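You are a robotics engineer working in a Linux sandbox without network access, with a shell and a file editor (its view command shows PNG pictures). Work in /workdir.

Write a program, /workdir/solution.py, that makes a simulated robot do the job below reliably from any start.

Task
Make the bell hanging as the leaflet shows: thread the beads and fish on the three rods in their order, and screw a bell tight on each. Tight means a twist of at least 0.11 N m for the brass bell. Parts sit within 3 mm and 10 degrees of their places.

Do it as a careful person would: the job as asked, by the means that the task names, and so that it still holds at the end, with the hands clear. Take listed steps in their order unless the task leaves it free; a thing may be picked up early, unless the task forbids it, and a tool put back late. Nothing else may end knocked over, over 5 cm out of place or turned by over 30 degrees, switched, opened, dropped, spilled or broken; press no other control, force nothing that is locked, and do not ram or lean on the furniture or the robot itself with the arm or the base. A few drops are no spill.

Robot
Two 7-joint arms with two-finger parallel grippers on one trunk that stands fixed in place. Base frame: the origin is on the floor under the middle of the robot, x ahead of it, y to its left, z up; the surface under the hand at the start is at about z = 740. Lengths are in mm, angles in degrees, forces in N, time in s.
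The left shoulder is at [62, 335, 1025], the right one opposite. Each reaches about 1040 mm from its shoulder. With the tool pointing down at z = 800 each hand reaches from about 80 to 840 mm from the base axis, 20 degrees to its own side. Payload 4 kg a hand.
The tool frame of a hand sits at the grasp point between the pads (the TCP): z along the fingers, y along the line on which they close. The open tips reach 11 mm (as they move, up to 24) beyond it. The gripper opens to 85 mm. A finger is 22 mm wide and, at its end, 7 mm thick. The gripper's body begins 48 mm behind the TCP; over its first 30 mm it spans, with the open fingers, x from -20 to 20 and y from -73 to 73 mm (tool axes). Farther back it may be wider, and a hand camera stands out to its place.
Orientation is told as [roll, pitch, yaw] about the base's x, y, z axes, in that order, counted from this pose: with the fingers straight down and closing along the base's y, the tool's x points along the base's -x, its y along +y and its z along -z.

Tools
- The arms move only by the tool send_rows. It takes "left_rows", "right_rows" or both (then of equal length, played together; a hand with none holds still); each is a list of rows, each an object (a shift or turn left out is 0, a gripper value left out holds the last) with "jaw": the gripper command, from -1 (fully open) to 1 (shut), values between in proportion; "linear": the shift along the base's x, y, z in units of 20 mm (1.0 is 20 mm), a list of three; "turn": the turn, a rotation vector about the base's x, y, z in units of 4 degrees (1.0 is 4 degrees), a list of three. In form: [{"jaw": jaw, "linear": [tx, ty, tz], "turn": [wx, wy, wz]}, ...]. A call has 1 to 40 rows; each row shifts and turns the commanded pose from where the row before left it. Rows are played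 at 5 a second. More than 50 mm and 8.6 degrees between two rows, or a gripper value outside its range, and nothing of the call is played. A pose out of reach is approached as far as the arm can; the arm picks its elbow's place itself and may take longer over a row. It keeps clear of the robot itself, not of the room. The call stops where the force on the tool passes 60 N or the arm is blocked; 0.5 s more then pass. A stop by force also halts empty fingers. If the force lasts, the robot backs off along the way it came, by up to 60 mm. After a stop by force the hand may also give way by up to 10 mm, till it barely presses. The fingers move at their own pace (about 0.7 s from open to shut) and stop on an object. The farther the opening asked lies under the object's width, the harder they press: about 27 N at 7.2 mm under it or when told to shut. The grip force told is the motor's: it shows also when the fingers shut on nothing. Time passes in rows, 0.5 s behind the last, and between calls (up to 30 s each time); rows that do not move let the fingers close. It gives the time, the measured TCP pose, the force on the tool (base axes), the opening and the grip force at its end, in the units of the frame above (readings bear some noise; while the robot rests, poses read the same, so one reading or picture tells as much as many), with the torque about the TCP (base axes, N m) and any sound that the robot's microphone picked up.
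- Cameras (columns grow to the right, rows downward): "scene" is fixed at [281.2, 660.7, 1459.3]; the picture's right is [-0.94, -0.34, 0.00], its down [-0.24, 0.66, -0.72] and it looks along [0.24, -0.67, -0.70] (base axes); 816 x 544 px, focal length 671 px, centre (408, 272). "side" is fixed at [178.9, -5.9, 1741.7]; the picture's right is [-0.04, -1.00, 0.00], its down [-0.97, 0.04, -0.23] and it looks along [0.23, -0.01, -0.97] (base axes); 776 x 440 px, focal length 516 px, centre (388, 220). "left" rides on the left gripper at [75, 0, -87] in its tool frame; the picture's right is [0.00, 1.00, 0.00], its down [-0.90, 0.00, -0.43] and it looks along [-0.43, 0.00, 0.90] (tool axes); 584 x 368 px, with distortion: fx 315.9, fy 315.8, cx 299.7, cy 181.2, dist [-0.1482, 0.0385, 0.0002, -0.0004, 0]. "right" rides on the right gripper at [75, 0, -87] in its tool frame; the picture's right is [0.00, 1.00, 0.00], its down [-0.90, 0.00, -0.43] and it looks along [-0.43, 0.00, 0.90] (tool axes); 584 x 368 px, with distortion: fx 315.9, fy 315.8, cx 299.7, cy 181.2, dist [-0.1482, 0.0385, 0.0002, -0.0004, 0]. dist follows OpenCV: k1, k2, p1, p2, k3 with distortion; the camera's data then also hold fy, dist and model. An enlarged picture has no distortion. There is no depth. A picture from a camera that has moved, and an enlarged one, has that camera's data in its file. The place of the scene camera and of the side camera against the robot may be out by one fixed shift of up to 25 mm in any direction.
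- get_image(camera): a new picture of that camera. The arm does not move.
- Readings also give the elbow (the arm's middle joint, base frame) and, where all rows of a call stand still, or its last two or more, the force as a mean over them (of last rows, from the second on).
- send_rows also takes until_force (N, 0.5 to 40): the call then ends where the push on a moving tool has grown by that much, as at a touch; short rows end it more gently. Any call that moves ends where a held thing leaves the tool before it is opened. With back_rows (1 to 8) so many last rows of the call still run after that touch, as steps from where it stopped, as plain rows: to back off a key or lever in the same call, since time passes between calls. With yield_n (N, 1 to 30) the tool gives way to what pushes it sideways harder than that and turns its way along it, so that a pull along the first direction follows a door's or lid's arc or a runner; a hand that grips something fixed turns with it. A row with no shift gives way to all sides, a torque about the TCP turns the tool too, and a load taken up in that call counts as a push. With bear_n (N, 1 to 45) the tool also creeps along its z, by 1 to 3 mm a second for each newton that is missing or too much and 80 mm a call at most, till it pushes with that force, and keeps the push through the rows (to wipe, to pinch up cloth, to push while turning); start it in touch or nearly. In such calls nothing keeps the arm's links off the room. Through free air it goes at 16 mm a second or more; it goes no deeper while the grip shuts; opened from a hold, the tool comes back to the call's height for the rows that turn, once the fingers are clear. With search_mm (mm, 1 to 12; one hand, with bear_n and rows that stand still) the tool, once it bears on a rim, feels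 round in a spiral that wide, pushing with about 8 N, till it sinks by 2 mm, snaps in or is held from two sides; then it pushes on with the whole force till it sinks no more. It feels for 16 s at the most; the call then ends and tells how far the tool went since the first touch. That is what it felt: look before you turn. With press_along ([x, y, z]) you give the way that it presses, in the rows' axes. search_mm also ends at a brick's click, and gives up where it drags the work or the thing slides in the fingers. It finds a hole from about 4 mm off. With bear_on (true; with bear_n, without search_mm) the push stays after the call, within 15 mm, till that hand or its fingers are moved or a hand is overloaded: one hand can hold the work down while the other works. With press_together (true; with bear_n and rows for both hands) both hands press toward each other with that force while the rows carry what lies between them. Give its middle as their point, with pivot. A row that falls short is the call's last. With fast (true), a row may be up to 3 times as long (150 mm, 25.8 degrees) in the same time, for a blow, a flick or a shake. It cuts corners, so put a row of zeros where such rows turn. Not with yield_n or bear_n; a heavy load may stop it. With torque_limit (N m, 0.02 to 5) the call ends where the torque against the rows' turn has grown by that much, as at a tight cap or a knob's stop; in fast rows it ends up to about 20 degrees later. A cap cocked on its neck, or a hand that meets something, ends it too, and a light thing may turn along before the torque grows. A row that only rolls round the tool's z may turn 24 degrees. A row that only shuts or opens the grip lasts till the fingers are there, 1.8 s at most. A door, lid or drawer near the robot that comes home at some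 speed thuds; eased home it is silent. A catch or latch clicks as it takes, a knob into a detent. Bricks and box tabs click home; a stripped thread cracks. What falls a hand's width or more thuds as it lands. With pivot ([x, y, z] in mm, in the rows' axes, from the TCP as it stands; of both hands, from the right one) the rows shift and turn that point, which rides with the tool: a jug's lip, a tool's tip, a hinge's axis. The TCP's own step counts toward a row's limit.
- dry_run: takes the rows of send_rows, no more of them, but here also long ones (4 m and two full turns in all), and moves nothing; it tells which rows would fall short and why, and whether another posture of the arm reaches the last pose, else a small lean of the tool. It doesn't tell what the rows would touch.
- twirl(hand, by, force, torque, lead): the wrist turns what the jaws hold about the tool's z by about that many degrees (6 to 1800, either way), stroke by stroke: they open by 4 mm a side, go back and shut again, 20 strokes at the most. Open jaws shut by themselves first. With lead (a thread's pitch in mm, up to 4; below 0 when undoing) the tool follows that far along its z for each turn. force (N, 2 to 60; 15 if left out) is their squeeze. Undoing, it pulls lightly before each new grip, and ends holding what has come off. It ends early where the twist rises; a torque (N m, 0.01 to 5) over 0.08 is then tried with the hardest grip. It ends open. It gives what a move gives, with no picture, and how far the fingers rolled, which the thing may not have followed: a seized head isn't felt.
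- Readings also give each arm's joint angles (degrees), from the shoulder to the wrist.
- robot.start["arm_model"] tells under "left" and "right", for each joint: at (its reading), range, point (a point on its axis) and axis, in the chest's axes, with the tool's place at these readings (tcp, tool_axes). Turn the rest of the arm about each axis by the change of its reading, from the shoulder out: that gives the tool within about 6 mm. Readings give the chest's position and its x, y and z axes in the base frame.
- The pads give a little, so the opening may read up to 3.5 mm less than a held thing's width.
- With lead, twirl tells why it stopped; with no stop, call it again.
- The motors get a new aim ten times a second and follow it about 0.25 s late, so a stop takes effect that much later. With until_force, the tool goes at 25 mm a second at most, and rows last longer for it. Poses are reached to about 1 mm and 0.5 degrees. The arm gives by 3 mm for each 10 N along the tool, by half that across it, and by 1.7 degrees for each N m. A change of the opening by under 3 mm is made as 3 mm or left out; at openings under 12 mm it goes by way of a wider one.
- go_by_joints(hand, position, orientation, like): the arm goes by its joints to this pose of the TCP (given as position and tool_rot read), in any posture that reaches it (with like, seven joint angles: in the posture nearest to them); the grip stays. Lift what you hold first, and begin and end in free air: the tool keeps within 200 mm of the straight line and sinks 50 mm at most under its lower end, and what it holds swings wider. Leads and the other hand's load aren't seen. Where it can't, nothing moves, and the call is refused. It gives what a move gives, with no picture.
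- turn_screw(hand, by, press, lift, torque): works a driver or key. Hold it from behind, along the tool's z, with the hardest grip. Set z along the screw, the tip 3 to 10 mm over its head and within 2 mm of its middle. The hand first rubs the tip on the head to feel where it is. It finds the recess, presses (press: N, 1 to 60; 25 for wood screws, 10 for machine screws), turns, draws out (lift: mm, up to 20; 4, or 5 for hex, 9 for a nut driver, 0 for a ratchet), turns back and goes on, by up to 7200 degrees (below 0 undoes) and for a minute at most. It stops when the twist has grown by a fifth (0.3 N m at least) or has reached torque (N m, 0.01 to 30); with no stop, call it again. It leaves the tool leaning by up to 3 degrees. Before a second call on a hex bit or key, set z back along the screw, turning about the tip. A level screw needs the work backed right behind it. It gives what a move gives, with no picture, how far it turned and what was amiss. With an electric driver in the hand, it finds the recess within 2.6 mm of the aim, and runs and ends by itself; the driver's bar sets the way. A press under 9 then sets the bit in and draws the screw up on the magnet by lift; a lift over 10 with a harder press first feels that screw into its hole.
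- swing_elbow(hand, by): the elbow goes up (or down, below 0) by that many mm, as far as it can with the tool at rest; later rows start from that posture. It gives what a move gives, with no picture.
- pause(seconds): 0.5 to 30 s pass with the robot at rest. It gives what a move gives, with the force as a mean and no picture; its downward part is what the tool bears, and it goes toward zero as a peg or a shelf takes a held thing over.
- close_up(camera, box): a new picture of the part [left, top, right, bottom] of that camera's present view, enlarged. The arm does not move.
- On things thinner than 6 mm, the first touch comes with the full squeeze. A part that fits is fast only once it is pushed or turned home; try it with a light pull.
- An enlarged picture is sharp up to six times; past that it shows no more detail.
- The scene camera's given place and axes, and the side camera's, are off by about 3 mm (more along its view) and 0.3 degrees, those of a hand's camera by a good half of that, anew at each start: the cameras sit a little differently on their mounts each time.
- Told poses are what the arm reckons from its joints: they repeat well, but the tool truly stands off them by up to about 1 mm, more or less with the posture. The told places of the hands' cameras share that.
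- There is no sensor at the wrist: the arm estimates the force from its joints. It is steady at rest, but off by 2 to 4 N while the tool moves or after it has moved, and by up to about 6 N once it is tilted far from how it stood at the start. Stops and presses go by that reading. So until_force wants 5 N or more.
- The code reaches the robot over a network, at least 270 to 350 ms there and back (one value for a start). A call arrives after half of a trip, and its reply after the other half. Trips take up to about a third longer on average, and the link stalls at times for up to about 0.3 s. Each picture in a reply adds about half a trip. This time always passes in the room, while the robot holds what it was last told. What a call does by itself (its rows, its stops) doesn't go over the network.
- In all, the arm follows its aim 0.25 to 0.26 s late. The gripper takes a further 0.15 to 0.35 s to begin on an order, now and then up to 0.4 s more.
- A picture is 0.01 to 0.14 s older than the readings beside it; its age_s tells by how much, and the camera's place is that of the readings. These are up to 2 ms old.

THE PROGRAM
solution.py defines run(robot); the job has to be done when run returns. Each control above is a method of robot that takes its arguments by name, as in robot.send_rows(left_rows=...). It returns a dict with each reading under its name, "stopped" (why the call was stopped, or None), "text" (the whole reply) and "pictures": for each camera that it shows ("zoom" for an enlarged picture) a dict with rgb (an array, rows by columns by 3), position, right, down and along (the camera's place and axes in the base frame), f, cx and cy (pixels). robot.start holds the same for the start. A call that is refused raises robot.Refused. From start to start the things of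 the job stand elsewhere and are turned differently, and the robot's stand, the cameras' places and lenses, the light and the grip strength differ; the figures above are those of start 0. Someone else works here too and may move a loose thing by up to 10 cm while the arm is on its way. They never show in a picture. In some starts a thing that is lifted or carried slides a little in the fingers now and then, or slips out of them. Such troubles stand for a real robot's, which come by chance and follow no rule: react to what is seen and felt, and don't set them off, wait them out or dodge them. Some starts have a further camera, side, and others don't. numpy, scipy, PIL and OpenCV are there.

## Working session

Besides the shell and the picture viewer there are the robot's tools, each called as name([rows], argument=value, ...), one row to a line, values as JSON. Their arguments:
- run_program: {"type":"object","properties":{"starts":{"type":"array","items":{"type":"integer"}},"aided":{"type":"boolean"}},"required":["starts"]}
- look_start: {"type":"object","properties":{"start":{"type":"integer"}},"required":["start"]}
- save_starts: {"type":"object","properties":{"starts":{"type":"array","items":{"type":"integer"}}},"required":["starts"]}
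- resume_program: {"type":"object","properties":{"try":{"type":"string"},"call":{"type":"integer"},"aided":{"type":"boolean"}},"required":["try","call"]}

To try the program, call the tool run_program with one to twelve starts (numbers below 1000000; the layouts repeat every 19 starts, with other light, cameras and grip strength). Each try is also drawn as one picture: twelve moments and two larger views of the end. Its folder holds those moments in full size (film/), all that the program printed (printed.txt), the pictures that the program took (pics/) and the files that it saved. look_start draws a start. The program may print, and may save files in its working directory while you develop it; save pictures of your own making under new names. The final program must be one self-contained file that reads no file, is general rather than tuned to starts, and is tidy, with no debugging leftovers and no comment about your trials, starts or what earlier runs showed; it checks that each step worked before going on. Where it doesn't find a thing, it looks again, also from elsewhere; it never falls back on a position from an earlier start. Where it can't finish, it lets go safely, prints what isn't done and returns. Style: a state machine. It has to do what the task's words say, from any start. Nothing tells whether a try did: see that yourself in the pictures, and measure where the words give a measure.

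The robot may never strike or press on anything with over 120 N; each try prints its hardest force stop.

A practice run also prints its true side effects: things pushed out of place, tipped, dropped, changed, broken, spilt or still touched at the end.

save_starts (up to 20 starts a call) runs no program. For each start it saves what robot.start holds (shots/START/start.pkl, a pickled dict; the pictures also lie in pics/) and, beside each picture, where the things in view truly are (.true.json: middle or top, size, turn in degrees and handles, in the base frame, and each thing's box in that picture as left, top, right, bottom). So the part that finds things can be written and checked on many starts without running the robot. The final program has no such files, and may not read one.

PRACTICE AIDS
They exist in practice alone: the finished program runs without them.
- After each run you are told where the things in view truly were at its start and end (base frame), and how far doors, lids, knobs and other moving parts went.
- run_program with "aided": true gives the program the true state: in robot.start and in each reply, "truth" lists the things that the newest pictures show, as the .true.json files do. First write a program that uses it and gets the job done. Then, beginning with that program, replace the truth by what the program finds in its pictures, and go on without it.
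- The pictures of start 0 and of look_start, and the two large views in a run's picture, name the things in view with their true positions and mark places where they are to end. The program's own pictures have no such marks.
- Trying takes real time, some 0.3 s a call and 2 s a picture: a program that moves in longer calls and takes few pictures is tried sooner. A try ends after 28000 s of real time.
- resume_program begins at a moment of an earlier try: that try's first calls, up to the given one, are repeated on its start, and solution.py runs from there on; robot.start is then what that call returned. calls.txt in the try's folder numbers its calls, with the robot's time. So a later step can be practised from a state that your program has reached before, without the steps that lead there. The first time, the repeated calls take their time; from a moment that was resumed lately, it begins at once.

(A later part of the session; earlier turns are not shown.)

```bash
cd /workdir; cat src/p0_head.py src/p1_shapes.py src/p2_vision.py
```

```text
"""Threads the bell hanging as its leaflet shows and screws the three bells tight.

Lengths are in mm, angles in degrees, forces in N; places are in the base frame.
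"""
from collections import Counter
from dataclasses import dataclass, field, replace
from enum import Enum, auto
from functools import lru_cache
from itertools import product

import cv2
import numpy as np
from scipy.spatial.transform import Rotation

X, Y, Z = np.eye(3)
TOOL_DOWN = np.diag([-1.0, 1.0, -1.0])

# Heights and sizes of the kit.
TABLE_Z, MAT_Z, STRIP_Z, HOLDER_Z, BAR_Z = 740.0, 748.0, 758.0, 769.0, 777.0
BAR_SIZE, HOLDER_SIZE, MAT_SIZE, LEAFLET_SIZE = (40.0, 250.0), (90.0, 150.0), (322.0, 671.0), (297.0, 420.0)
LEAFLET_Z, LEAFLET_LEAN, MAT_RIM = 746.5, 28.5, 3.5
STRIPS = [((254.0, 56.0), (-105, -35, 35, 105), 20.0),      # size, places and height of the pegs
          ((194.0, 56.0), (-75, 0, 75), 8.0)]
ROD_RADIUS, THREAD_PITCH = 2.5, 0.8
RODS = {"left": (90.0, 71.0), "middle": (0.0, 117.0), "right": (-90.0, 71.0)}  # place, length


# ---------------------------------------------------------------- geometry

def unit(v):
    return v / np.maximum(np.linalg.norm(v, axis=-1, keepdims=True), 1e-12)


def turn(axis, degrees=1.0):
    """The rotation matrix for the rotation vector axis * degrees."""
    return cv2.Rodrigues(np.radians(np.asarray(axis, float) * degrees))[0]


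def turn_of(matrix):
    """The rotation vector of a rotation matrix, in degrees."""
    return Rotation.from_matrix(matrix).as_rotvec(degrees=True)


def angle(a, b):
    return float(np.degrees(np.arctan2(np.linalg.norm(np.cross(a, b)), a @ b)))


def wrap(degrees):
    return (degrees + 180.0) % 360.0 - 180.0


def swing(a, b):
    """The shortest rotation vector that takes direction a to direction b."""
    return unit(np.cross(a, b)) * angle(a, b)


def heading(v):
    return float(np.degrees(np.arctan2(v[1], v[0])))


def tool_turn(yaw, pitch=0.0):
    """Tool axes with the camera looking along yaw; pitch leans the fingers that way."""
    return turn(Z, yaw) @ turn(Y, -pitch) @ TOOL_DOWN


@dataclass
class Pose:
    p: np.ndarray
    R: np.ndarray = field(default_factory=lambda: np.eye(3))

    def __matmul__(self, other):
        return Pose(self.p + self.R @ other.p, self.R @ other.R)

    def inverse(self):
        return Pose(-self.R.T @ self.p, self.R.T)

    def to_base(self, points):
        return np.asarray(points) @ self.R.T + self.p

    def to_local(self, points):
        return (np.asarray(points) - self.p) @ self.R

    def shifted(self, by):
        return Pose(self.p + by, self.R)

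    def backed(self, by):
        """This tool pose drawn back along its fingers."""
        return self.shifted(-by * self.R[:, 2])

    def at_height(self, z):
        return Pose(np.array([self.p[0], self.p[1], z]), self.R)

    def lean_and_yaw(self):
        """A tool's axes, split into a lean from the vertical and a yaw."""
        lean = swing(-Z, self.R[:, 2])
        return lean, heading(-(turn(lean).T @ self.R)[:, 0])


def between(a, b, step, yaw_change=None):
    """Tool poses from a to b, at most step mm and 7 degrees apart."""
    (lean_a, yaw_a), (lean_b, yaw_b) = a.lean_and_yaw(), b.lean_and_yaw()
    if yaw_change is None:
        yaw_change = wrap(yaw_b - yaw_a)
    sweep = np.linalg.norm(lean_b - lean_a) + abs(yaw_change)
    count = int(np.ceil(max(np.linalg.norm(b.p - a.p) / step, sweep / 7.0, 1e-6)))
    return [Pose(a.p + s * (b.p - a.p),
                 turn(lean_a + s * (lean_b - lean_a)) @ tool_turn(yaw_a + s * yaw_change))
            for s in np.arange(1, count + 1) / count]


# ---------------------------------------------------------------- shapes

def ring(radius, z, count=40):
    a = np.linspace(0, 2 * np.pi, count, endpoint=False)
    return np.c_[radius * np.cos(a), radius * np.sin(a), np.full(count, z)]


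def lathe(profile, count=40):
    return np.vstack([ring(r, z, count) for r, z in profile])


def box_corners(low, high):
    return np.array([[x, y, z] for x in (low[0], high[0]) for y in (low[1], high[1])
                     for z in (low[2], high[2])], float)


def rectangle(size, grow=0.0):
    return np.array([[1, 1, 0], [-1, 1, 0], [-1, -1, 0], [1, -1, 0]]) * np.r_[np.array(size) / 2 + grow, 0]


def block(size, depth, grow=0.0):
    """The corners of a box whose top is a rectangle about the origin."""
    return np.vstack([rectangle(size, grow), rectangle(size, grow) - depth * Z])


def fish_slab(outline, bevel=0.7):
    """A convex side outline (x, z) drawn out to the fish's thickness, with its edges broken."""
    outline = np.array(outline, float)
    inner = outline - bevel * unit(outline - outline.mean(0))
    return np.vstack([np.insert(o, 1, y, axis=1)
                      for o, y in ((outline, 7 - bevel), (outline, bevel - 7), (inner, 7), (inner, -7))])


@dataclass
class Crease:
    """A closed sharp edge that shows inside a shape's outline."""
    line: np.ndarray
    facing: np.ndarray
    weight: float
    lighter: int = 0         # 1 where its outside is the lighter side, -1 its inside, 0 either
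    seen_within: float = 80.0


@dataclass
class Shape:
    """A rigid thing as convex pieces, with the sharp edges that show inside its outline."""
    name: str
    pieces: list
    creases: list = ()
    half_height: float = 0.0
    width: float = 0.0       # between the pads, when held for threading

    def __post_init__(self):
        self.points = np.vstack(self.pieces)
        self.radius = np.linalg.norm(self.points, axis=1).max()


def hole_creases(z, mouth):
    """The chamfered ends of a bore along z."""
    return [crease for s in (1, -1) for crease in (Crease(ring(mouth, s * z), s * Z, 0.7),
                                                   Crease(ring(2.9, s * (z - mouth + 2.9)), s * Z, 1.5, 1, 50))]


def bead_shape():
    half = [(10.47, 3.0), (10.0, 5.0), (8.9, 6.9), (7.25, 8.5)]
    creases = hole_creases(8.5, 4.15) + [Crease(ring(7.25, s * 8.5), s * Z, 0.7) for s in (1, -1)]
    return Shape("bead", [lathe(half + [(r, -z) for r, z in half])], creases, 8.5, 21.0)


def fish_shape():
    """The hole runs along z through the origin; the tail points along x."""
    a = np.linspace(0, 2 * np.pi, 48, endpoint=False)
    body = np.c_[np.minimum(23 * np.cos(a), 21.9), np.clip(15.5 * np.sin(a), -14.5, 14.5)]
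    fins = [[(20.5, 0), (21.9, s * 4.8), (34.1, s * 12.2), (31.4, 0)] for s in (1, -1)]
    side = np.r_[body[3:46], [(21.9, -4.8), (34.1, -12.2), (31.4, 0), (34.1, 12.2), (21.9, 4.8)]]
    creases = hole_creases(14.5, 3.9)
    for s in (1, -1):
        creases.append(Crease(np.insert(side * 0.985, 1, s * 6.7, axis=1), s * Y, 0.3))
        for x, z, facing, within in ((21.9, 4.8, 73, 41), (33.8, 12.0, 62, 45)):      # waist and fin tip
            across = np.array([[x, -6.3, s * z], [x, 6.3, s * z]])
            creases.append(Crease(across, turn(Y, -s * facing) @ X, 0.6, 0, within))
    return Shape("fish", [fish_slab(o) for o in [body] + fins], creases, 14.5, 14.0)


def bell_shape():
    """The mouth opens along z."""
    cup = [(7.0, -10.5), (10.6, -8.3), (13.5, -5.2), (15.3, -1.7), (16.1, 2.0), (16.2, 17.0)]
    pieces = [lathe([(7.0, -20.0), (7.0, -9.5)]), lathe(cup), lathe([(16.2, 16.5), (17.3, 19.0), (17.3, 20.0)])]
    creases = [Crease(ring(17.3, 20.0), Z, 0.5), Crease(ring(16.1, 20.0), Z, 1.5, 1),
               Crease(ring(3.0, 15.5), Z, 2.0, -1, 45)]
    return Shape("bell", pieces, creases, 20.0, 33.2)


def rod_shape(y, length, start=0.0):
    """A rod, from the middle of the bar's top; the bar runs along y."""
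    return Shape("rod", [lathe([(ROD_RADIUS, start), (ROD_RADIUS, length - 1.2), (1.4, length)], 24) + y * Y])


def plate(size):
    return Shape("plate", [rectangle(size)])


BEAD, FISH, BELL, BAR = bead_shape(), fish_shape(), bell_shape(), plate(BAR_SIZE)
FISH_LENGTH, FISH_MIDDLE = 56.5, 5.5 * X
LEAFLET = Shape("leaflet", [rectangle(LEAFLET_SIZE) + LEAFLET_SIZE[0] / 2 * X])   # from its lower edge
ROD_SHAPES = {name: rod_shape(*rod) for name, rod in RODS.items()}


def tip_reach(gap):
    """How far the finger tips stand out beyond the TCP at this opening."""
    return np.sqrt(57.15 ** 2 - (gap / 2 - 5) ** 2) - 32.3


def hand_boxes(gap, shut_to=None):
    """The hand as boxes (low and high corner) in its tool frame, pads first.

    With shut_to, the fingers take up all the room that they sweep in closing to that opening.
    """
    shut_to = gap if shut_to is None else shut_to
    inner, outer, tip, root = shut_to / 2, gap / 2, tip_reach(shut_to), tip_reach(gap)
    finger = [((-11, inner, root - 38), (11, outer + 7, tip)),
              ((-10, inner + 7, root - 42), (10, outer + 14, tip - 6)),
              ((-14, inner, root - 64), (14, outer + 33, tip - 41))]
    boxes = [box for low, high in finger
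             for box in ((low, high), ((low[0], -high[1], low[2]), (high[0], -low[1], high[2])))]
    boxes += [((-18, -outer - 42, -50), (18, -min(inner, 9), tip - 60)),
              ((-18, min(inner, 9), -50), (18, outer + 42, tip - 60)),
              ((-20, -73, -100), (20, 73, -48)),        # body
              ((-57, -17, -126), (-30, 17, -82)),       # box opposite the camera
              ((62, -15, -122), (99, 15, -83)),         # camera
              ((30, -8, -135), (70, 8, -100)),          # its stalk
              ((30, -49, -182), (76, 49, -143)),        # module on the wrist
              ((-40, -40, -200), (40, 40, -98)),
              ((-48, -48, -360), (48, 48, -200))]
    return np.array(boxes, float)


@lru_cache(maxsize=None)
def hand_points(opening, width):
    """Points on the skin of the fingers, and of the rest of the hand, as it shuts from opening to width."""
    skins = []
    for i, (low, high) in enumerate(hand_boxes(opening, width)):
        if high[2] < -60:
            low, high = low - 3, high + 3
        counts = np.ceil((high - low) / (3 if i < 4 else 5 if high[2] > -135 else 15)).astype(int) + 1
        grid = np.stack(np.meshgrid(*map(np.linspace, low, high, counts)), -1).reshape(-1, 3)
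        skins.append(grid[np.any((grid == low) | (grid == high), axis=1)])
    return np.vstack(skins[:4]), np.vstack(skins[4:])


# ---------------------------------------------------------------- pictures

FLAT = (0.1, 0.01, 0.01)     # the doubt in height and tilt of a thing that lies on a known level
STILL = (1, 1, 0.5, 1, 1, 2)  # the doubt in the pose of a part that has been measured and has not moved


def sample(image, uv):
    """The image at the pixel places uv (rows by columns by 2)."""
    uv = uv.astype(np.float32)
    return cv2.remap(image, uv[..., 0], uv[..., 1], cv2.INTER_LINEAR, borderMode=cv2.BORDER_REPLICATE)


class View:
    """An undistorted picture from a hand's camera, and where it was taken from."""

    def __init__(self, picture, tool, gap, mount):
        self.rgb = picture["rgb"].astype(np.float32) / 255
        self.f, self.centre = picture["f"], np.array([picture["cx"], picture["cy"]]) - 0.5
        self.tool, self.camera = tool, tool @ mount
        self.clear = np.zeros(self.rgb.shape[:2], np.uint8)
        self.clear[2:-2, 2:-2] = 1
        for low, high in hand_boxes(gap)[:8]:
            self.hide(tool.to_base(box_corners(low, high)))
        red, green, blue = cv2.split(cv2.GaussianBlur(self.rgb, (0, 0), 0.7))
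        self.tones = cv2.merge([(red + green + blue) / 3, 1.3 * (red - green), (red + green) / 2 - blue])

    def project(self, points):
        seen = self.camera.to_local(points)
        return seen[..., :2] / np.maximum(seen[..., 2:], 1.0) * self.f + self.centre

    def scale(self, point):
        """Pixels per mm at that point."""
        return self.f / max(self.camera.to_local(point)[2], 1.0)

    def on_level(self, uv, z):
        """Where the rays through the pixels meet the level z."""
        x = (np.asarray(uv, float) - self.centre) / self.f
        rays = np.concatenate([x, np.ones_like(x[..., :1])], -1) @ self.camera.R.T
        return self.camera.p + rays * (z - self.camera.p[2]) / np.minimum(rays[..., 2:], -1e-3)

    def paint(self, mask, points, value, grow=0.0):
        """Fills the picture of a convex thing, cut off 30 mm before the lens, and grow mm round it."""
        depths = self.camera.to_local(points)[:, 2] - 30
        cuts = [a + (b - a) * da / (da - db) for b, db in zip(points[depths <= 0], depths[depths <= 0])
                for a, da in zip(points[depths > 0], depths[depths > 0])]
        points = np.vstack([points[depths > 0], *cuts])
        if len(points):
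            hull = cv2.convexHull(np.round(self.project(points)).astype(np.int32))
            cv2.fillConvexPoly(mask, hull, value)
            if grow:
                width = 2 * grow * min(self.scale(points.mean(0)), 10.0)
                cv2.polylines(mask, [hull], True, value, max(1, int(width)))

    def hide(self, points, grow=0.0):
        """Marks what lies behind this convex thing as not to be seen."""
        self.paint(self.clear, points, 0, grow)

    def shows(self, uv):
        u, v = np.moveaxis(np.round(uv).astype(int), -1, 0)
        height, width = self.clear.shape
        return self.clear[np.clip(v, 0, height - 1), np.clip(u, 0, width - 1)] > 0


@dataclass
class Outline:
    """Samples of the edges that a shape shows in a view."""
    points: np.ndarray
    uv: np.ndarray
    normals: np.ndarray
    weights: np.ndarray
    lighter: np.ndarray
    outer: np.ndarray

    def only(self, keep):
        return Outline(*(a[keep] for a in vars(self).values()))


def outline(shape, pose, view, spacing=1.0):
    """The shape's edges, sampled every spacing mm; the normals point outward."""
    gap_px = spacing * view.scale(pose.p)
    hulls, lines = [], []
    for piece in shape.pieces:
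        points = pose.to_base(piece)
        uv = view.project(points)
        order = cv2.convexHull(uv.astype(np.float32), returnPoints=False)[:, 0]
        hulls.append(uv[order])
        lines.append((points[order], uv[order], 1.0, 0))
    to_camera = unit(pose.to_local(view.camera.p))
    for crease in shape.creases:
        if to_camera @ crease.facing > np.cos(np.radians(crease.seen_within)):
            points = pose.to_base(crease.line)
            uv = view.project(points)
            way = 1 if cv2.contourArea(uv.astype(np.float32), True) > 0 else -1
            lines.append((points[::way], uv[::way], crease.weight, crease.lighter))
    found = []
    for i, (points, uv, weight, lighter) in enumerate(lines):
        edges = np.roll(uv, -1, 0) - uv
        lengths = np.linalg.norm(edges, axis=1) + 1e-9
        ends = np.cumsum(lengths)
        count = max(int(ends[-1] / gap_px), 4)
        at = (np.arange(count) + 0.5) * ends[-1] / count
        k = np.searchsorted(ends, at)
        part = (1 - (ends[k] - at) / lengths[k])[:, None]
        places = points[k] + part * (points[(k + 1) % len(points)] - points[k])
        seen = view.project(places)
        keep = np.ones(count, bool)
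        for j, hull in enumerate(hulls if i < len(hulls) else []):
            if j != i:
                outward = unit(np.roll(hull, -1, 0) - hull) @ [[0, -1], [1, 0]]
                keep &= (seen @ outward.T - (hull * outward).sum(1)).max(1) > (-0.01 if j > i else 0.2)
        normals = (edges[k] / lengths[k, None]) @ [[0, -1], [1, 0]]
        found.append((places[keep], seen[keep], normals[keep],
                      *(np.full(keep.sum(), a) for a in (weight, lighter, i < len(hulls)))))
    return Outline(*map(np.concatenate, zip(*found)))


def nearest_edges(view, line, reach):
    """How far along its normal (pixels) each sample finds an edge, and how distinct that is (0 to 1)."""
    scale = view.scale(line.points.mean(0))
    stride = max(1.0, reach * scale / 12)
    half = int(max(reach * scale / stride, 2.0)) + 3
    offsets = np.arange(-half, half + 1) * stride
    across = line.uv[:, None] + offsets[:, None] * line.normals[:, None]
    along = stride * line.normals[:, None] @ [[0, -1], [1, 0]]
    tones = sum(sample(view.tones, across + k * along) for k in (-1, 0, 1)) / 3
    change = (tones[:, 2:] - tones[:, :-2]) / (0.1 + tones[:, :, :1].mean(1, keepdims=True))
    slope = np.where(line.lighter[:, None] == 0, np.linalg.norm(change, axis=2),
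                     np.maximum(line.lighter[:, None] * change[..., 0], 0))
    before, middle, after = slope[:, :-2], slope[:, 1:-1], slope[:, 2:]
    offsets = offsets[2:-2]
    merit = np.sqrt(middle) * ((middle >= before) & (middle > after))
    merit *= np.exp(-0.5 * (offsets / max(0.7 * reach * scale, 1.5)) ** 2)
    best = merit.argmax(1)
    a, b, c = (s[np.arange(len(best)), best] for s in (before, middle, after))
    shift = np.clip(0.5 * (a - c) / np.minimum(a - 2 * b + c, -1e-6), -0.5, 0.5)
    distinct = b ** 2 / (b ** 2 + 0.08 ** 2) * (merit.max(1) > 0)
    return offsets[best] + shift * stride, distinct


@dataclass
class Matches:
    """Edge samples, the way each has to move to meet the picture's edge, and by how much."""
    points: np.ndarray
    ways: np.ndarray
    misses: np.ndarray
    weights: np.ndarray
    hits: np.ndarray
    wanted: np.ndarray

    def rows(self, pivot):
        """How the misses answer to a shift and to a turn about the pivot."""
        return np.c_[self.ways, np.radians(np.cross(self.points - pivot, self.ways))]

    def share(self):
        """The share of the edges that the pictures bear out."""
        return self.hits.sum() / max(self.wanted.sum(), 1e-9)

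    def merit(self):
        """The length of edge that is borne out, less what chance would give."""
        return self.hits.sum() - 0.25 * self.wanted.sum()


def match(shapes, pose, views, reach, spacing=1.0):
    found = [(np.zeros((0, 3)),) * 2 + (np.zeros(0),) * 4]
    for view in views:
        for shape in shapes:
            line = outline(shape, pose, view, spacing)
            line = line.only(view.shows(line.uv))
            if len(line.uv) < 3:
                continue
            misses, distinct = nearest_edges(view, line, reach)
            depth = view.camera.to_local(line.points)[:, 2]
            misses *= depth / view.f
            x = (line.uv - view.centre) / view.f
            ways = np.c_[line.normals, -(line.normals * x).sum(1)] @ view.camera.R.T
            close = np.exp(-0.5 * (misses / np.maximum(0.35, 0.7 * depth / view.f)) ** 2)
            weights = line.weights * spacing
            found.append((line.points, ways, misses, weights * distinct, weights * distinct * close, weights))
    return Matches(*map(np.concatenate, zip(*found)))


def robust_step(rows, misses, weights, reach, stiffness, pull):
    """The least-squares step, held by a prior, that heeds only the misses that agree."""
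    step = np.zeros(len(pull))
    for _ in range(4):
        w = weights / 0.5 ** 2 / (1 + ((misses - rows @ step) / (0.35 * reach)) ** 2) ** 2
        step = np.linalg.solve(stiffness + rows.T @ (w[:, None] * rows),
                               stiffness @ pull + rows.T @ (w * misses))
    return step


def fit(shapes, pose, views, doubt, axes=np.eye(3), reach=3.0, spacing=1.0):
    """Moves the shapes, as one body, onto the edges in the views.

    doubt tells how far the pose may be out: three shifts and three turns, along axes.
    Returns the pose and how its edges match there.
    """
    frame = np.kron(np.eye(2), axes)
    stiffness = frame @ np.diag(np.asarray(doubt, float) ** -2) @ frame.T
    first = pose
    for span in np.r_[np.geomspace(reach, 0.6, 6), 0.6]:
        found = match(shapes, pose, views, span, spacing)
        pull = np.r_[first.p - pose.p, turn_of(first.R @ pose.R.T)]
        step = robust_step(found.rows(pose.p), found.misses, found.weights, span, stiffness, pull)
        pose = Pose(pose.p + step[:3], turn(step[3:]) @ pose.R)
    return pose, found


def calibrate(bar, mount, views):
    """Finds how a hand's camera truly sits on it from views of the bare bar, and the bar with it.

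    Unknown are the bar's x, y and yaw, the camera's shift and turn in the tool frame, and for
    each view the little by which the tool stood off its told place.
    Returns the bar, the camera in the tool frame, and the share of the edges that bear them out.
    """
    shapes = [BAR, *ROD_SHAPES.values()]
    doubt = np.r_[20, 20, 5, 3, 3, 4, 0.3, 0.3, 0.3, np.full(3 * len(views), 0.3)]
    x = np.zeros(len(doubt))
    for span in np.r_[np.geomspace(6.0, 0.7, 8), 0.7, 0.7]:
        pose = Pose(bar.p + [x[0], x[1], 0], turn(Z, x[2]) @ bar.R)
        true_mount = Pose(mount.p + x[3:6], turn(x[6:9]) @ mount.R)
        blocks, found = [], []
        for i, view in enumerate(views):
            view.camera = view.tool @ true_mount
            seen = match(shapes, pose.shifted(x[9 + 3 * i:12 + 3 * i]), [view], span, 2.0)
            block = np.zeros((len(seen.misses), len(x)))
            block[:, :3] = seen.rows(pose.p)[:, [0, 1, 5]]
            block[:, 3:9] = -seen.rows(view.camera.p) @ np.kron(np.eye(2), view.tool.R)
            block[:, 9 + 3 * i:12 + 3 * i] = seen.ways
            blocks.append(block)
            found.append(seen)
        x += robust_step(np.vstack(blocks), np.concatenate([f.misses for f in found]),
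                         np.concatenate([f.weights for f in found]), span, np.diag(doubt ** -2), -x)
    return pose, true_mount, np.mean([f.share() for f in found])
```

```bash
cd /workdir; cat src/p3_find.py src/p3b_bench.py
```

```text
# ---------------------------------------------------------------- finding things

PAINT_HUES = {"red": (-12, 10), "orange": (11, 24), "gold": (23, 64), "green": (85, 165), "blue": (205, 240)}
LEAST_SATURATION = np.array([(20, 0.42), (26, 0.58), (38, 0.58), (48, 0.45), (56, 0.36), (85, 0.33),
                             (165, 0.33), (205, 0.40)]).T     # by hue: highest where bare wood lies
KINDS = {"red bead": (BEAD, "red"), "yellow bead": (BEAD, "gold"), "white bead": (BEAD, "white"),
         "green fish": (FISH, "green"), "orange fish": (FISH, "orange"), "blue fish": (FISH, "blue"),
         "bell": (BELL, "gold")}
MAT_TINT = np.array([0.94, 1.0, 1.06])


def colour_maps(view, mat=None):
    """For each colour, how like it each pixel is: from -1 to 1, and 0 where the view is hidden.

    The mat, given by its corners, sets the white balance and the measure of what is dark.
    """
    rgb, dark = cv2.GaussianBlur(view.rgb, (0, 0), 0.8), 0.3
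    on_mat = np.zeros_like(view.clear)
    if mat is not None:
        view.paint(on_mat, mat, 1)
    pixels = rgb[(on_mat & view.clear) > 0][::5]
    pixels = pixels[np.ptp(pixels, axis=1) < 0.3 * pixels.max(1)]
    if len(pixels) > 800:
        grey = np.median(pixels, axis=0) / MAT_TINT
        dark = grey.mean()
        rgb = rgb * np.clip(dark / grey, 0.85, 1.18).astype(np.float32)
    hue, saturation, value = cv2.split(cv2.cvtColor(rgb, cv2.COLOR_RGB2HSV))
    scale, maps = view.scale(view.on_level(view.centre, MAT_Z)), {}
    vivid = (saturation - np.interp(hue, *LEAST_SATURATION)) / 0.08
    speck = cv2.getStructuringElement(cv2.MORPH_ELLIPSE, (2 * int(2 * scale) + 1,) * 2)
    for name, (first, last) in PAINT_HUES.items():
        in_range = ((last - first) / 2 - np.abs(wrap(hue - (first + last) / 2))) / 3
        maps[name] = cv2.morphologyEx(np.minimum(vivid, in_range).astype(np.float32), cv2.MORPH_CLOSE, speck)
    light, pale = (value / dark - 1.45) / 0.2, rgb.min(2)
    ground = cv2.morphologyEx(pale, cv2.MORPH_OPEN, np.ones((int(30 * scale),) * 2))
    maps["paper"] = np.minimum(light, (0.17 - saturation) / 0.04)
    maps["white"] = np.minimum(maps["paper"], ((pale - ground) / (ground + 0.1) - 0.2) / 0.1)
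    maps["wood"] = np.minimum(light, (saturation - 0.25) / 0.05)
    maps["dark"] = np.minimum(-light, (0.3 - saturation) / 0.05)
    return {name: (np.clip(m, -1, 1) * view.clear).astype(np.float32) for name, m in maps.items()}


class Plan:
    """A map of the table from above: rows run along x, columns along y."""

    def __init__(self, low, high, cell):
        self.low, self.cell = np.array(low[:2], float), cell
        self.size = tuple(np.ceil((np.array(high[:2]) - self.low) / cell).astype(int))

    def places(self, z):
        rows, columns = np.indices(self.size) * self.cell
        return np.dstack([rows + self.low[0], columns + self.low[1], np.full(self.size, z)])

    def index(self, points):
        cells = np.round((np.asarray(points)[..., :2] - self.low) / self.cell).astype(int)
        return tuple(np.moveaxis(np.clip(cells, 0, np.array(self.size) - 1), -1, 0))

    def footprint(self, points):
        mask = np.zeros(self.size, np.uint8)
        corners = (points[:, 1::-1] - self.low[::-1]) / self.cell
        cv2.fillConvexPoly(mask, cv2.convexHull(np.round(16 * corners).astype(np.int32)), 1, shift=4)
        return mask > 0

    def mosaic(self, views, maps, z):
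        """The mean of the views' maps over the level z."""
        places, total, count = self.places(z), 0.0, 1e-6
        for view, likeness in zip(views, maps):
            uv = view.project(places)
            total, count = total + sample(likeness, uv) * view.shows(uv), count + view.shows(uv)
        return (total / count).astype(np.float32)

    def best_place(self, likeness, inner, outer, z, yaws):
        """Where the patch inner lies on the colour, with the rest of outer off it, and how well (to 1)."""
        half = self.cell * np.ceil(np.linalg.norm(outer, axis=1).max() / self.cell)
        around = Plan([-half, -half], [half + self.cell] * 2, self.cell)
        best = (-np.inf, None)
        for yaw in yaws:
            R = turn(Z, yaw)
            inside = around.footprint(inner @ R.T)
            rim = around.footprint(outer @ R.T) & ~inside
            kernel = (inside / inside.sum() - rim / rim.sum()) / 2
            scores = cv2.filter2D(likeness, -1, kernel.astype(np.float32), borderType=cv2.BORDER_CONSTANT)
            _, score, _, (column, row) = cv2.minMaxLoc(scores)
            if score > best[0]:
                best = (score, Pose(np.r_[self.low + self.cell * np.array([row, column]), z], R))
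        return best[1], best[0]


@dataclass(eq=False)
class Part:
    kind: str
    pose: Pose
    share: float = 0.0
    merit: float = 0.0
    views: int = 0
    failures: int = 0

    @property
    def shape(self):
        return KINDS[self.kind][0]

    @property
    def paint(self):
        return KINDS[self.kind][1]

    def points(self):
        return self.pose.to_base(self.shape.points)

    def tilt(self):
        return angle(self.pose.R[:, 2], Z)

    def fitted(self, views, doubt, **options):
        """This part, moved onto its edges in the views."""
        pose, found = fit([self.shape], self.pose, views, doubt, **options)
        return replace(self, pose=pose, share=found.share(), merit=found.merit(), views=len(views))

    def overlaps(self, other):
        """Whether the two are sightings of the same thing."""
        apart = np.linalg.norm((self.pose.p - other.pose.p)[:2])
        return self.paint == other.paint and apart < (17 if self.shape is other.shape is BEAD else 24)

    def silhouette(self, view, grow=0.0):
        mask = np.zeros_like(view.clear)
        for piece in self.shape.pieces:
            view.paint(mask, self.pose.to_base(piece), 1, grow)
        return mask > 0

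    def seen(self, view):
        """The share of it that lies in the open in this view."""
        return view.shows(view.project(self.points()[::7])).mean()

    def cover(self, view, maps):
        """The share of what shows of it that has its colour."""
        shown = self.silhouette(view) & (view.clear > 0)
        return (maps[self.paint][shown] > 0).sum() / max(shown.sum(), 1)

    def spill(self, view, maps):
        """The share of its near surroundings that has its colour too."""
        around = self.silhouette(view, 6.0) & ~self.silhouette(view, 2.0) & (view.clear > 0)
        return (maps["paper" if self.paint == "white" else self.paint][around] > 0).sum() / max(around.sum(), 1)


def attitudes(shape):
    """The ways in which a part can lie, each with the pieces of it that show its colour then."""
    yaws = [turn(Z, yaw) for yaw in range(0, 360, 15)]
    if shape is FISH:
        turns = yaws + [R @ turn(X, 90) for R in yaws]
    elif shape is BELL:
        turns = [np.eye(3), turn(X, 180)] + [R @ turn(X, tilt) for R in yaws for tilt in (68, 88)]
    else:
        turns = [np.eye(3)] + [R @ turn(X, 90) for R in yaws[:12:2]]
    mouth_only = [(np.eye(3), shape.pieces[-1:])] if shape is BELL else []    # its wall mirrors the mat
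    return [(R, shape.pieces) for R in turns] + mouth_only


def rest_height(shape, R):
    return -(shape.points @ R[2]).min()


def guesses(view, likeness, seed, kind, level):
    """The part in each attitude, laid over the colour near the pixel seed, with the area (mm2) it gains."""
    shape, half, shift = KINDS[kind][0], 40, 22
    scale = view.scale(view.on_level(seed, level + 12))
    steps = np.arange(-half - shift, half + shift + 1) * scale
    patch = sample(likeness, seed + np.dstack(np.meshgrid(steps, steps)))
    found = []
    for R, pieces in attitudes(shape):
        z = level + rest_height(shape, R)
        pose = Pose(view.on_level(seed, z), R)
        mask = np.zeros((2 * half + 1,) * 2, np.float32)
        for piece in pieces:
            corners = (view.project(pose.to_base(piece)) - seed) / scale + half
            cv2.fillConvexPoly(mask, cv2.convexHull(np.round(corners).astype(np.int32)), 1.0)
        _, area, _, place = cv2.minMaxLoc(cv2.matchTemplate(patch, mask, cv2.TM_CCORR))
        middle = view.on_level(seed + (np.array(place) - shift) * scale, z)
        found.append((area, Part(kind, Pose(middle, R))))
    return found


def distinct(parts, count):
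    """The first few of these parts that differ plainly in kind or attitude."""
    def unlike(a, b):
        axes = (0, 2) if a.shape is FISH else (2,)
        return a.kind != b.kind or any(angle(a.pose.R[:, k], b.pose.R[:, k]) > 25 for k in axes)

    kept = []
    for part in parts:
        if len(kept) < count and all(unlike(part, other) for other in kept):
            kept.append(part)
    return kept


def spot(view, maps, level_at):
    """For each loose part that shows in the view, the likeliest ways to read it, the best first."""
    found = []
    scale = view.scale(view.on_level(view.centre, MAT_Z))
    for paint in dict.fromkeys(paint for _, paint in KINDS.values()):
        likeness = maps[paint].copy()
        seeds = cv2.GaussianBlur(likeness, (0, 0), 3.5 * scale)
        for _ in range(12):
            _, strength, _, seed = cv2.minMaxLoc(seeds)
            if strength < 0.15:
                break
            cv2.circle(seeds, seed, int(18 * scale), -1.0, -1)
            level = level_at(view.on_level(seed, MAT_Z + 10))
            options = sorted((guess for kind in KINDS if KINDS[kind][1] == paint
                              for guess in guesses(view, likeness, np.array(seed, float), kind, level)),
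                             key=lambda guess: -guess[0])
            parts = [part for area, part in options if area > max(0.55 * options[0][0], 70)]
            parts = distinct([part for part in parts if part.tilt() < 1][:1] + parts, 5)
            parts = sorted((part.fitted([view], (5, 5, 2, 5, 5, 10), reach=4, spacing=2.0) for part in parts),
                           key=lambda part: -part.merit)
            if parts and parts[0].merit > 0:
                taken = parts[0].silhouette(view, 4.0)
                likeness[taken], seeds[taken] = -1.0, -1.0
                if parts[0].seen(view) > 0.6 and parts[0].spill(view, maps) < 0.25:
                    found.append([part for part in parts if part.merit > 0.3 * parts[0].merit])
    return found


def turned_to_hole(bead, view):
    """The bead, turned so that its hole lies on the darkest spot that it shows."""
    scale, middle = view.scale(bead.pose.p), view.project(bead.pose.p)
    steps = np.arange(-14, 14.1, 0.5)
    offsets = np.dstack(np.meshgrid(steps, steps))
    light = sample(view.tones, middle + offsets * scale)[..., 0] + 0.05
    pit = cv2.GaussianBlur(light, (0, 0), 2.5) / cv2.GaussianBlur(light, (0, 0), 7.0)
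    within = np.linalg.norm(offsets, axis=2) < 7.0
    across = offsets[within][pit[within].argmin()] / 7.5
    axis = view.camera.R[:, :2] @ across + np.sqrt(1 - across @ across) * unit(view.camera.p - bead.pose.p)
    return replace(bead, pose=Pose(bead.pose.p, turn(swing(Z, axis))))


def measure(readings, eyes, views):
    """The reading of a part that several views bear out best, placed by all of them together.

    eyes tells from where each reading was made, as its depth along that ray is in doubt.
    """
    spacing = 1.0 if views[-1].scale(readings[0].pose.p) > 2.5 else 2.0
    doubt, rises = ((5, 5, 5, 12, 12, 10), (0, -5, 5, -10, 10)) if len(views) > 1 else ((5, 5, 1, 8, 8, 10), (0,))
    parts = []
    for part in readings:
        ray = part.pose.p - eyes[part]
        pose = max((part.pose.shifted(rise * ray / ray[2]) for rise in rises),
                   key=lambda pose: match([part.shape], pose, views, 1.5, 2.0).share())
        parts.append(Part(part.kind, pose).fitted(views, doubt, spacing=spacing))
    best = max(parts, key=lambda part: part.merit)
    if best.shape is BEAD:
        turned = turned_to_hole(best, views[-1]).fitted(views, doubt, reach=2, spacing=spacing)
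        best = max(best, turned, key=lambda part: part.merit)
    return best
# ---------------------------------------------------------------- what is known of the table

def levelled(pose, z):
    return Pose(pose.p, turn(Z, heading(pose.R[:, 0]))).at_height(z)


def find_bar(view):
    """The bar's pose from a view of the whole table, or None."""
    plan = Plan((150, -600), (1000, 600), 3.0)
    red = plan.mosaic([view], [colour_maps(view)["red"]], BAR_Z)
    pose, score = plan.best_place(red, rectangle(BAR_SIZE), rectangle(BAR_SIZE, 15), BAR_Z, range(-88, 90, 4))
    pose, found = fit([BAR, *ROD_SHAPES.values()], pose, [view], (10, 10, *FLAT, 4), reach=8, spacing=3)
    return levelled(pose, BAR_Z) if score > 0.5 and found.share() > 0.35 else None


class Bench:
    """The bar, what stands round it, the loose parts, and the parts on the rods."""

    def __init__(self, bar):
        self.bar, self.holder = bar, bar.at_height(HOLDER_Z)
        self.mat, self.leaflet, self.strips = None, None, []
        self.loose, self.stacks = [], {rod: [] for rod in RODS}
        self.plan = Plan(bar.p - [450, 650, 0], bar.p + [450, 650, 0], 1.0)

    def find_fixtures(self, views):
        """Finds the mat, the peg strips and the leaflet; tells whether all of them showed."""
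        self.holder = self.bar.at_height(HOLDER_Z)
        beside_bar = self.bar.at_height(MAT_Z).to_base(rectangle((220, 420)))
        maps = [colour_maps(view, beside_bar) for view in views]
        plan = Plan(self.bar.p - [400, 520, 0], self.bar.p + [400, 520, 0], 3.0)
        yaw, scores = heading(self.bar.R[:, 0]), []

        def mosaic(colour, z):
            return plan.mosaic(views, [m[colour] for m in maps], z)

        def find_plate(likeness, size, z, yaws):
            pose, score = plan.best_place(likeness, rectangle(size), rectangle(size, 15), z, yaws)
            scores.append(score)
            pose = fit([plate(size)], pose, views, (5, 5, *FLAT, 3), reach=6, spacing=4)[0]
            return levelled(pose, z)

        self.mat = find_plate(mosaic("dark", MAT_Z), MAT_SIZE, MAT_Z, yaw + np.arange(-10, 11, 2))
        wood = mosaic("wood", STRIP_Z)
        wood[~plan.footprint(self.mat.to_base(rectangle(MAT_SIZE, -6)))] = -1
        self.strips = []
        for size, _, _ in STRIPS:
            self.strips.append(find_plate(wood, size, STRIP_Z, range(-88, 90, 4)))
            wood[plan.footprint(self.strips[-1].to_base(rectangle(size, 10)))] = -1
        paper = mosaic("paper", LEAFLET_Z)
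        paper[self.mat.to_local(plan.places(TABLE_Z))[..., 0] < MAT_SIZE[0] / 2] = 0
        width = LEAFLET_SIZE[1]
        foot, score = plan.best_place(paper, rectangle((24, width)) + 12 * X, rectangle((48, width + 60)),
                                      LEAFLET_Z, yaw + np.arange(-30, 31, 2))
        self.leaflet = fit([LEAFLET], Pose(foot.p, foot.R @ turn(Y, LEAFLET_LEAN - 90)), views,
                           (8, 8, 1, 0.01, 3, 3), foot.R, reach=10, spacing=5)[0]
        return min(scores + [score]) > 0.45

    def level_at(self, point):
        """The height of what lies under a loose part at this place."""
        floors = [(pose, size, STRIP_Z) for pose, (size, _, _) in zip(self.strips, STRIPS)]
        floors += [(self.holder, HOLDER_SIZE, HOLDER_Z), (self.mat, np.add(MAT_SIZE, 2 * MAT_RIM), MAT_Z)]
        for pose, size, z in floors:
            if np.all(np.abs(pose.to_local(point)[:2]) < np.array(size) / 2 + 1):
                return z
        return TABLE_Z

    def rod_tip(self, rod):
        y, length = RODS[rod]
        return self.bar.to_base([0, y, length])

    def seat(self, rod, shape, place=None):
        """Where a part belongs at this place on the rod (else on top), with a fish's head to the left."""
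        height = sum(2 * part.shape.half_height for part in self.stacks[rod][:place]) + shape.half_height
        return self.bar @ Pose(np.array([0, RODS[rod][0], height]), turn(Z, -90))

    def threaded(self):
        return [part for stack in self.stacks.values() for part in stack]

    def skews(self):
        """For each fish on the rods, the topmost first: its rod, its place there, and how far it is turned."""
        return [(rod, place, wrap(heading(part.pose.R[:, 0]) - heading(self.bar.R[:, 0]) + 90))
                for rod, stack in self.stacks.items() for place, part in reversed(list(enumerate(stack)))
                if part.shape is FISH]

    def move_bar(self, bar):
        for part in self.threaded():
            part.pose = bar @ self.bar.inverse() @ part.pose
        self.bar = bar

    def bare_rod(self, rod):
        """What stands out of the rod over its parts."""
        filled = sum(2 * part.shape.half_height for part in self.stacks[rod])
        return rod_shape(*RODS[rod], min(filled, RODS[rod][1] - 2))

    def sight_bar(self, view, rods):
        """Where the bar is by this view of it and of these rods with their parts."""
        shapes, onto_bar = [BAR], self.bar.inverse()
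        for rod in rods:
            pieces = [(onto_bar @ part.pose).to_base(piece) for part in self.stacks[rod] for piece in part.shape.pieces]
            shapes.append(Shape("work", self.bare_rod(rod).pieces + pieces))
        return fit(shapes, self.bar, [view], (3, 3, 0.5, 0.2, 0.2, 1.5), reach=4)[0]

    def sight_tip(self, rod, view):
        """Where the rod's tip is by this close view, or None if it isn't near its place. The bar follows it."""
        bar, found = fit([self.bare_rod(rod)], self.sight_bar(view, [rod]), [view], (0.7, 0.7, 0.3, 0.1, 0.1, 0.1),
                         reach=1.5, spacing=0.5)
        if found.share() < 0.3:
            return None
        self.move_bar(levelled(bar, BAR_Z))
        return bar.to_base([0, *RODS[rod]])

    def sight_part(self, rod, place, view):
        """Measures how far a part on a rod is turned and how high it stands; tells whether it is there."""
        part = self.stacks[rod][place]
        seat = self.seat(rod, part.shape, place)
        seen = part.fitted([view], (0.7, 0.7, 2, 1, 1, 15))
        if part.shape is FISH and seen.share < 0.6:
            turned = (Part(part.kind, seat @ Pose(0 * Z, turn(Z, yaw))) for yaw in range(0, 360, 12))
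            seen = max(seen, *(other.fitted([view], (0.7, 0.7, 1, 1, 1, 15)) for other in turned),
                       key=lambda other: other.merit)
        if seen.share < 0.35 or seen.cover(view, self.colours(view)) < 0.33:
            return False
        height = seen.pose.p[2] if part.shape is BELL else seat.p[2]
        part.pose = levelled(Pose(seat.p, seen.pose.R), height)
        return True

    def solids(self, without):
        """All that stands on the table, but for the leaflet and the given parts, as convex sets of points."""
        yield self.bar.to_base(block(np.add(BAR_SIZE, (0, 32)), 20))
        yield self.holder.to_base(rectangle(HOLDER_SIZE))
        yield from (self.bar.to_base(rod.points) for rod in ROD_SHAPES.values())
        if self.mat:
            yield self.mat.to_base(rectangle(MAT_SIZE, MAT_RIM))
        for pose, (size, pegs, height) in zip(self.strips, STRIPS):
            yield pose.to_base(rectangle(size))
            yield from (pose.to_base(ring(2.2, height, 8) + x * X) for x in pegs)
        for part in self.loose + self.threaded():
            if part not in without:
                yield from map(part.pose.to_base, part.shape.pieces)

    def colours(self, view):
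        return colour_maps(view, self.mat.to_base(rectangle(MAT_SIZE)))

    def hide_work(self, view):
        """Hides what could pass for a loose part: the work itself and the leaflet's drawings."""
        view.hide(self.bar.to_base(block(np.add(BAR_SIZE, (0, 32)), 20, 2)))
        view.hide(self.leaflet.to_base(LEAFLET.points), 2)
        for rod in ROD_SHAPES.values():
            view.hide(self.bar.to_base(rod.points), 2)
        for part in self.threaded():
            view.hide(part.points(), 3)

    def update(self, views):
        """Brings the loose parts in line with new views."""
        holder, sightings, covers = self.holder.to_base(block(HOLDER_SIZE, 21, 2)), [], {}
        for view in views:
            self.hide_work(view)
            maps = self.colours(view)
            view.paint(maps["white"], holder, 0.0)
            sightings += [(readings, view) for readings in spot(view, maps, self.level_at)]
            for part in self.loose:
                if part.seen(view) > 0.6:
                    covers[part] = max(covers.get(part, 0.0), part.cover(view, maps))
        self.loose = [part for part in self.loose if covers.get(part, 1.0) > 0.25]
        sightings.sort(key=lambda sighting: -sighting[0][0].merit)
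        while sightings:
            first = sightings[0][0][0]
            eyes = {part: view.camera.p for readings, view in sightings if first.overlaps(readings[0])
                    for part in readings}
            sightings = [sighting for sighting in sightings if not first.overlaps(sighting[0][0])]
            showing = [view for view in views if first.seen(view) > 0.6]
            part = measure(distinct(eyes, 4), eyes, showing)
            known = [old for old in self.loose if part.overlaps(old)]
            if len(showing) == 1 and any(old.views > 1 and old.fitted(showing, STILL).merit > 0.8 * part.merit
                                         for old in known):
                continue
            near_mat = np.all(np.abs(self.mat.to_local(part.pose.p)[:2]) < np.array(MAT_SIZE) / 2 + 190)
            if near_mat and part.share > 0.38:
                part.failures = max((old.failures for old in known), default=0)
                self.loose = [old for old in self.loose if old not in known] + [part]


class Terrain:
    """How high things stand over each place of the table, widened by several margins."""

    FINGER_MARGINS, TRAVEL_MARGIN = (5, 3, 1), 15
    TRAVEL_FLOOR = MAT_Z + 36       # a loose part may have been moved to anywhere

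    def __init__(self, bench, without=()):
        self.plan = bench.plan
        heights = np.full(self.plan.size, TABLE_Z, np.float32)
        for points in bench.solids(without):
            np.maximum(heights, points[:, 2].max(), out=heights, where=self.plan.footprint(points))
        if bench.leaflet:
            sheet = bench.leaflet.shifted(3 * bench.leaflet.R[:, 2])
            under = self.plan.footprint(sheet.to_base(rectangle(LEAFLET_SIZE, 6) + LEAFLET_SIZE[0] / 2 * X))
            rise = (sheet.p - self.plan.places(0.0)[under]) @ sheet.R[:, 2] / sheet.R[2, 2]
            heights[under] = np.maximum(heights[under], rise)
        self.bare = heights
        self.heights = {m: cv2.dilate(heights, cv2.getStructuringElement(cv2.MORPH_ELLIPSE, (2 * m + 1,) * 2))
                        for m in self.FINGER_MARGINS}
        self.heights[self.TRAVEL_MARGIN] = cv2.dilate(np.maximum(heights, self.TRAVEL_FLOOR),
                                                      np.ones((2 * self.TRAVEL_MARGIN + 1,) * 2))

    def clearance(self, points, margin):
        """How far the points could sink before they touch."""
        return float((points[:, 2] - self.heights[margin][self.plan.index(points)]).min())

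    def room(self, tool, opening, width):
        """The margin that the fingers keep beside things at this pose; 0 where the hand does not fit."""
        fingers, body = map(tool.to_base, hand_points(opening, width))
        margin = next((m for m in self.FINGER_MARGINS if self.clearance(fingers, m) >= 2), 0)
        return margin if margin and self.clearance(body, 3) >= 3 else 0

    def raised_clear(self, tool, points):
        """The tool pose, raised if its points (tool frame) would come close to anything."""
        return tool.shifted(max(0.0, 8 - self.clearance(tool.to_base(points), 5)) * Z)

    def free_spots(self, near, count):
        """Bare places on the mat: the roomy ones near that point first."""
        room = cv2.distanceTransform((np.abs(self.bare - MAT_Z) < 1).astype(np.uint8), cv2.DIST_L2, 3)
        places = self.plan.places(MAT_Z)
        worth = np.where(room > 24, np.minimum(room, 70) - 0.1 * np.linalg.norm(places - near, axis=2), -np.inf)
        spots = []
        while len(spots) < count and np.isfinite(worth.max()):
            row, column = np.unravel_index(worth.argmax(), worth.shape)
            spots.append(places[row, column])
            worth[max(row - 40, 0):row + 40, max(column - 40, 0):column + 40] = -np.inf
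        return spots
```

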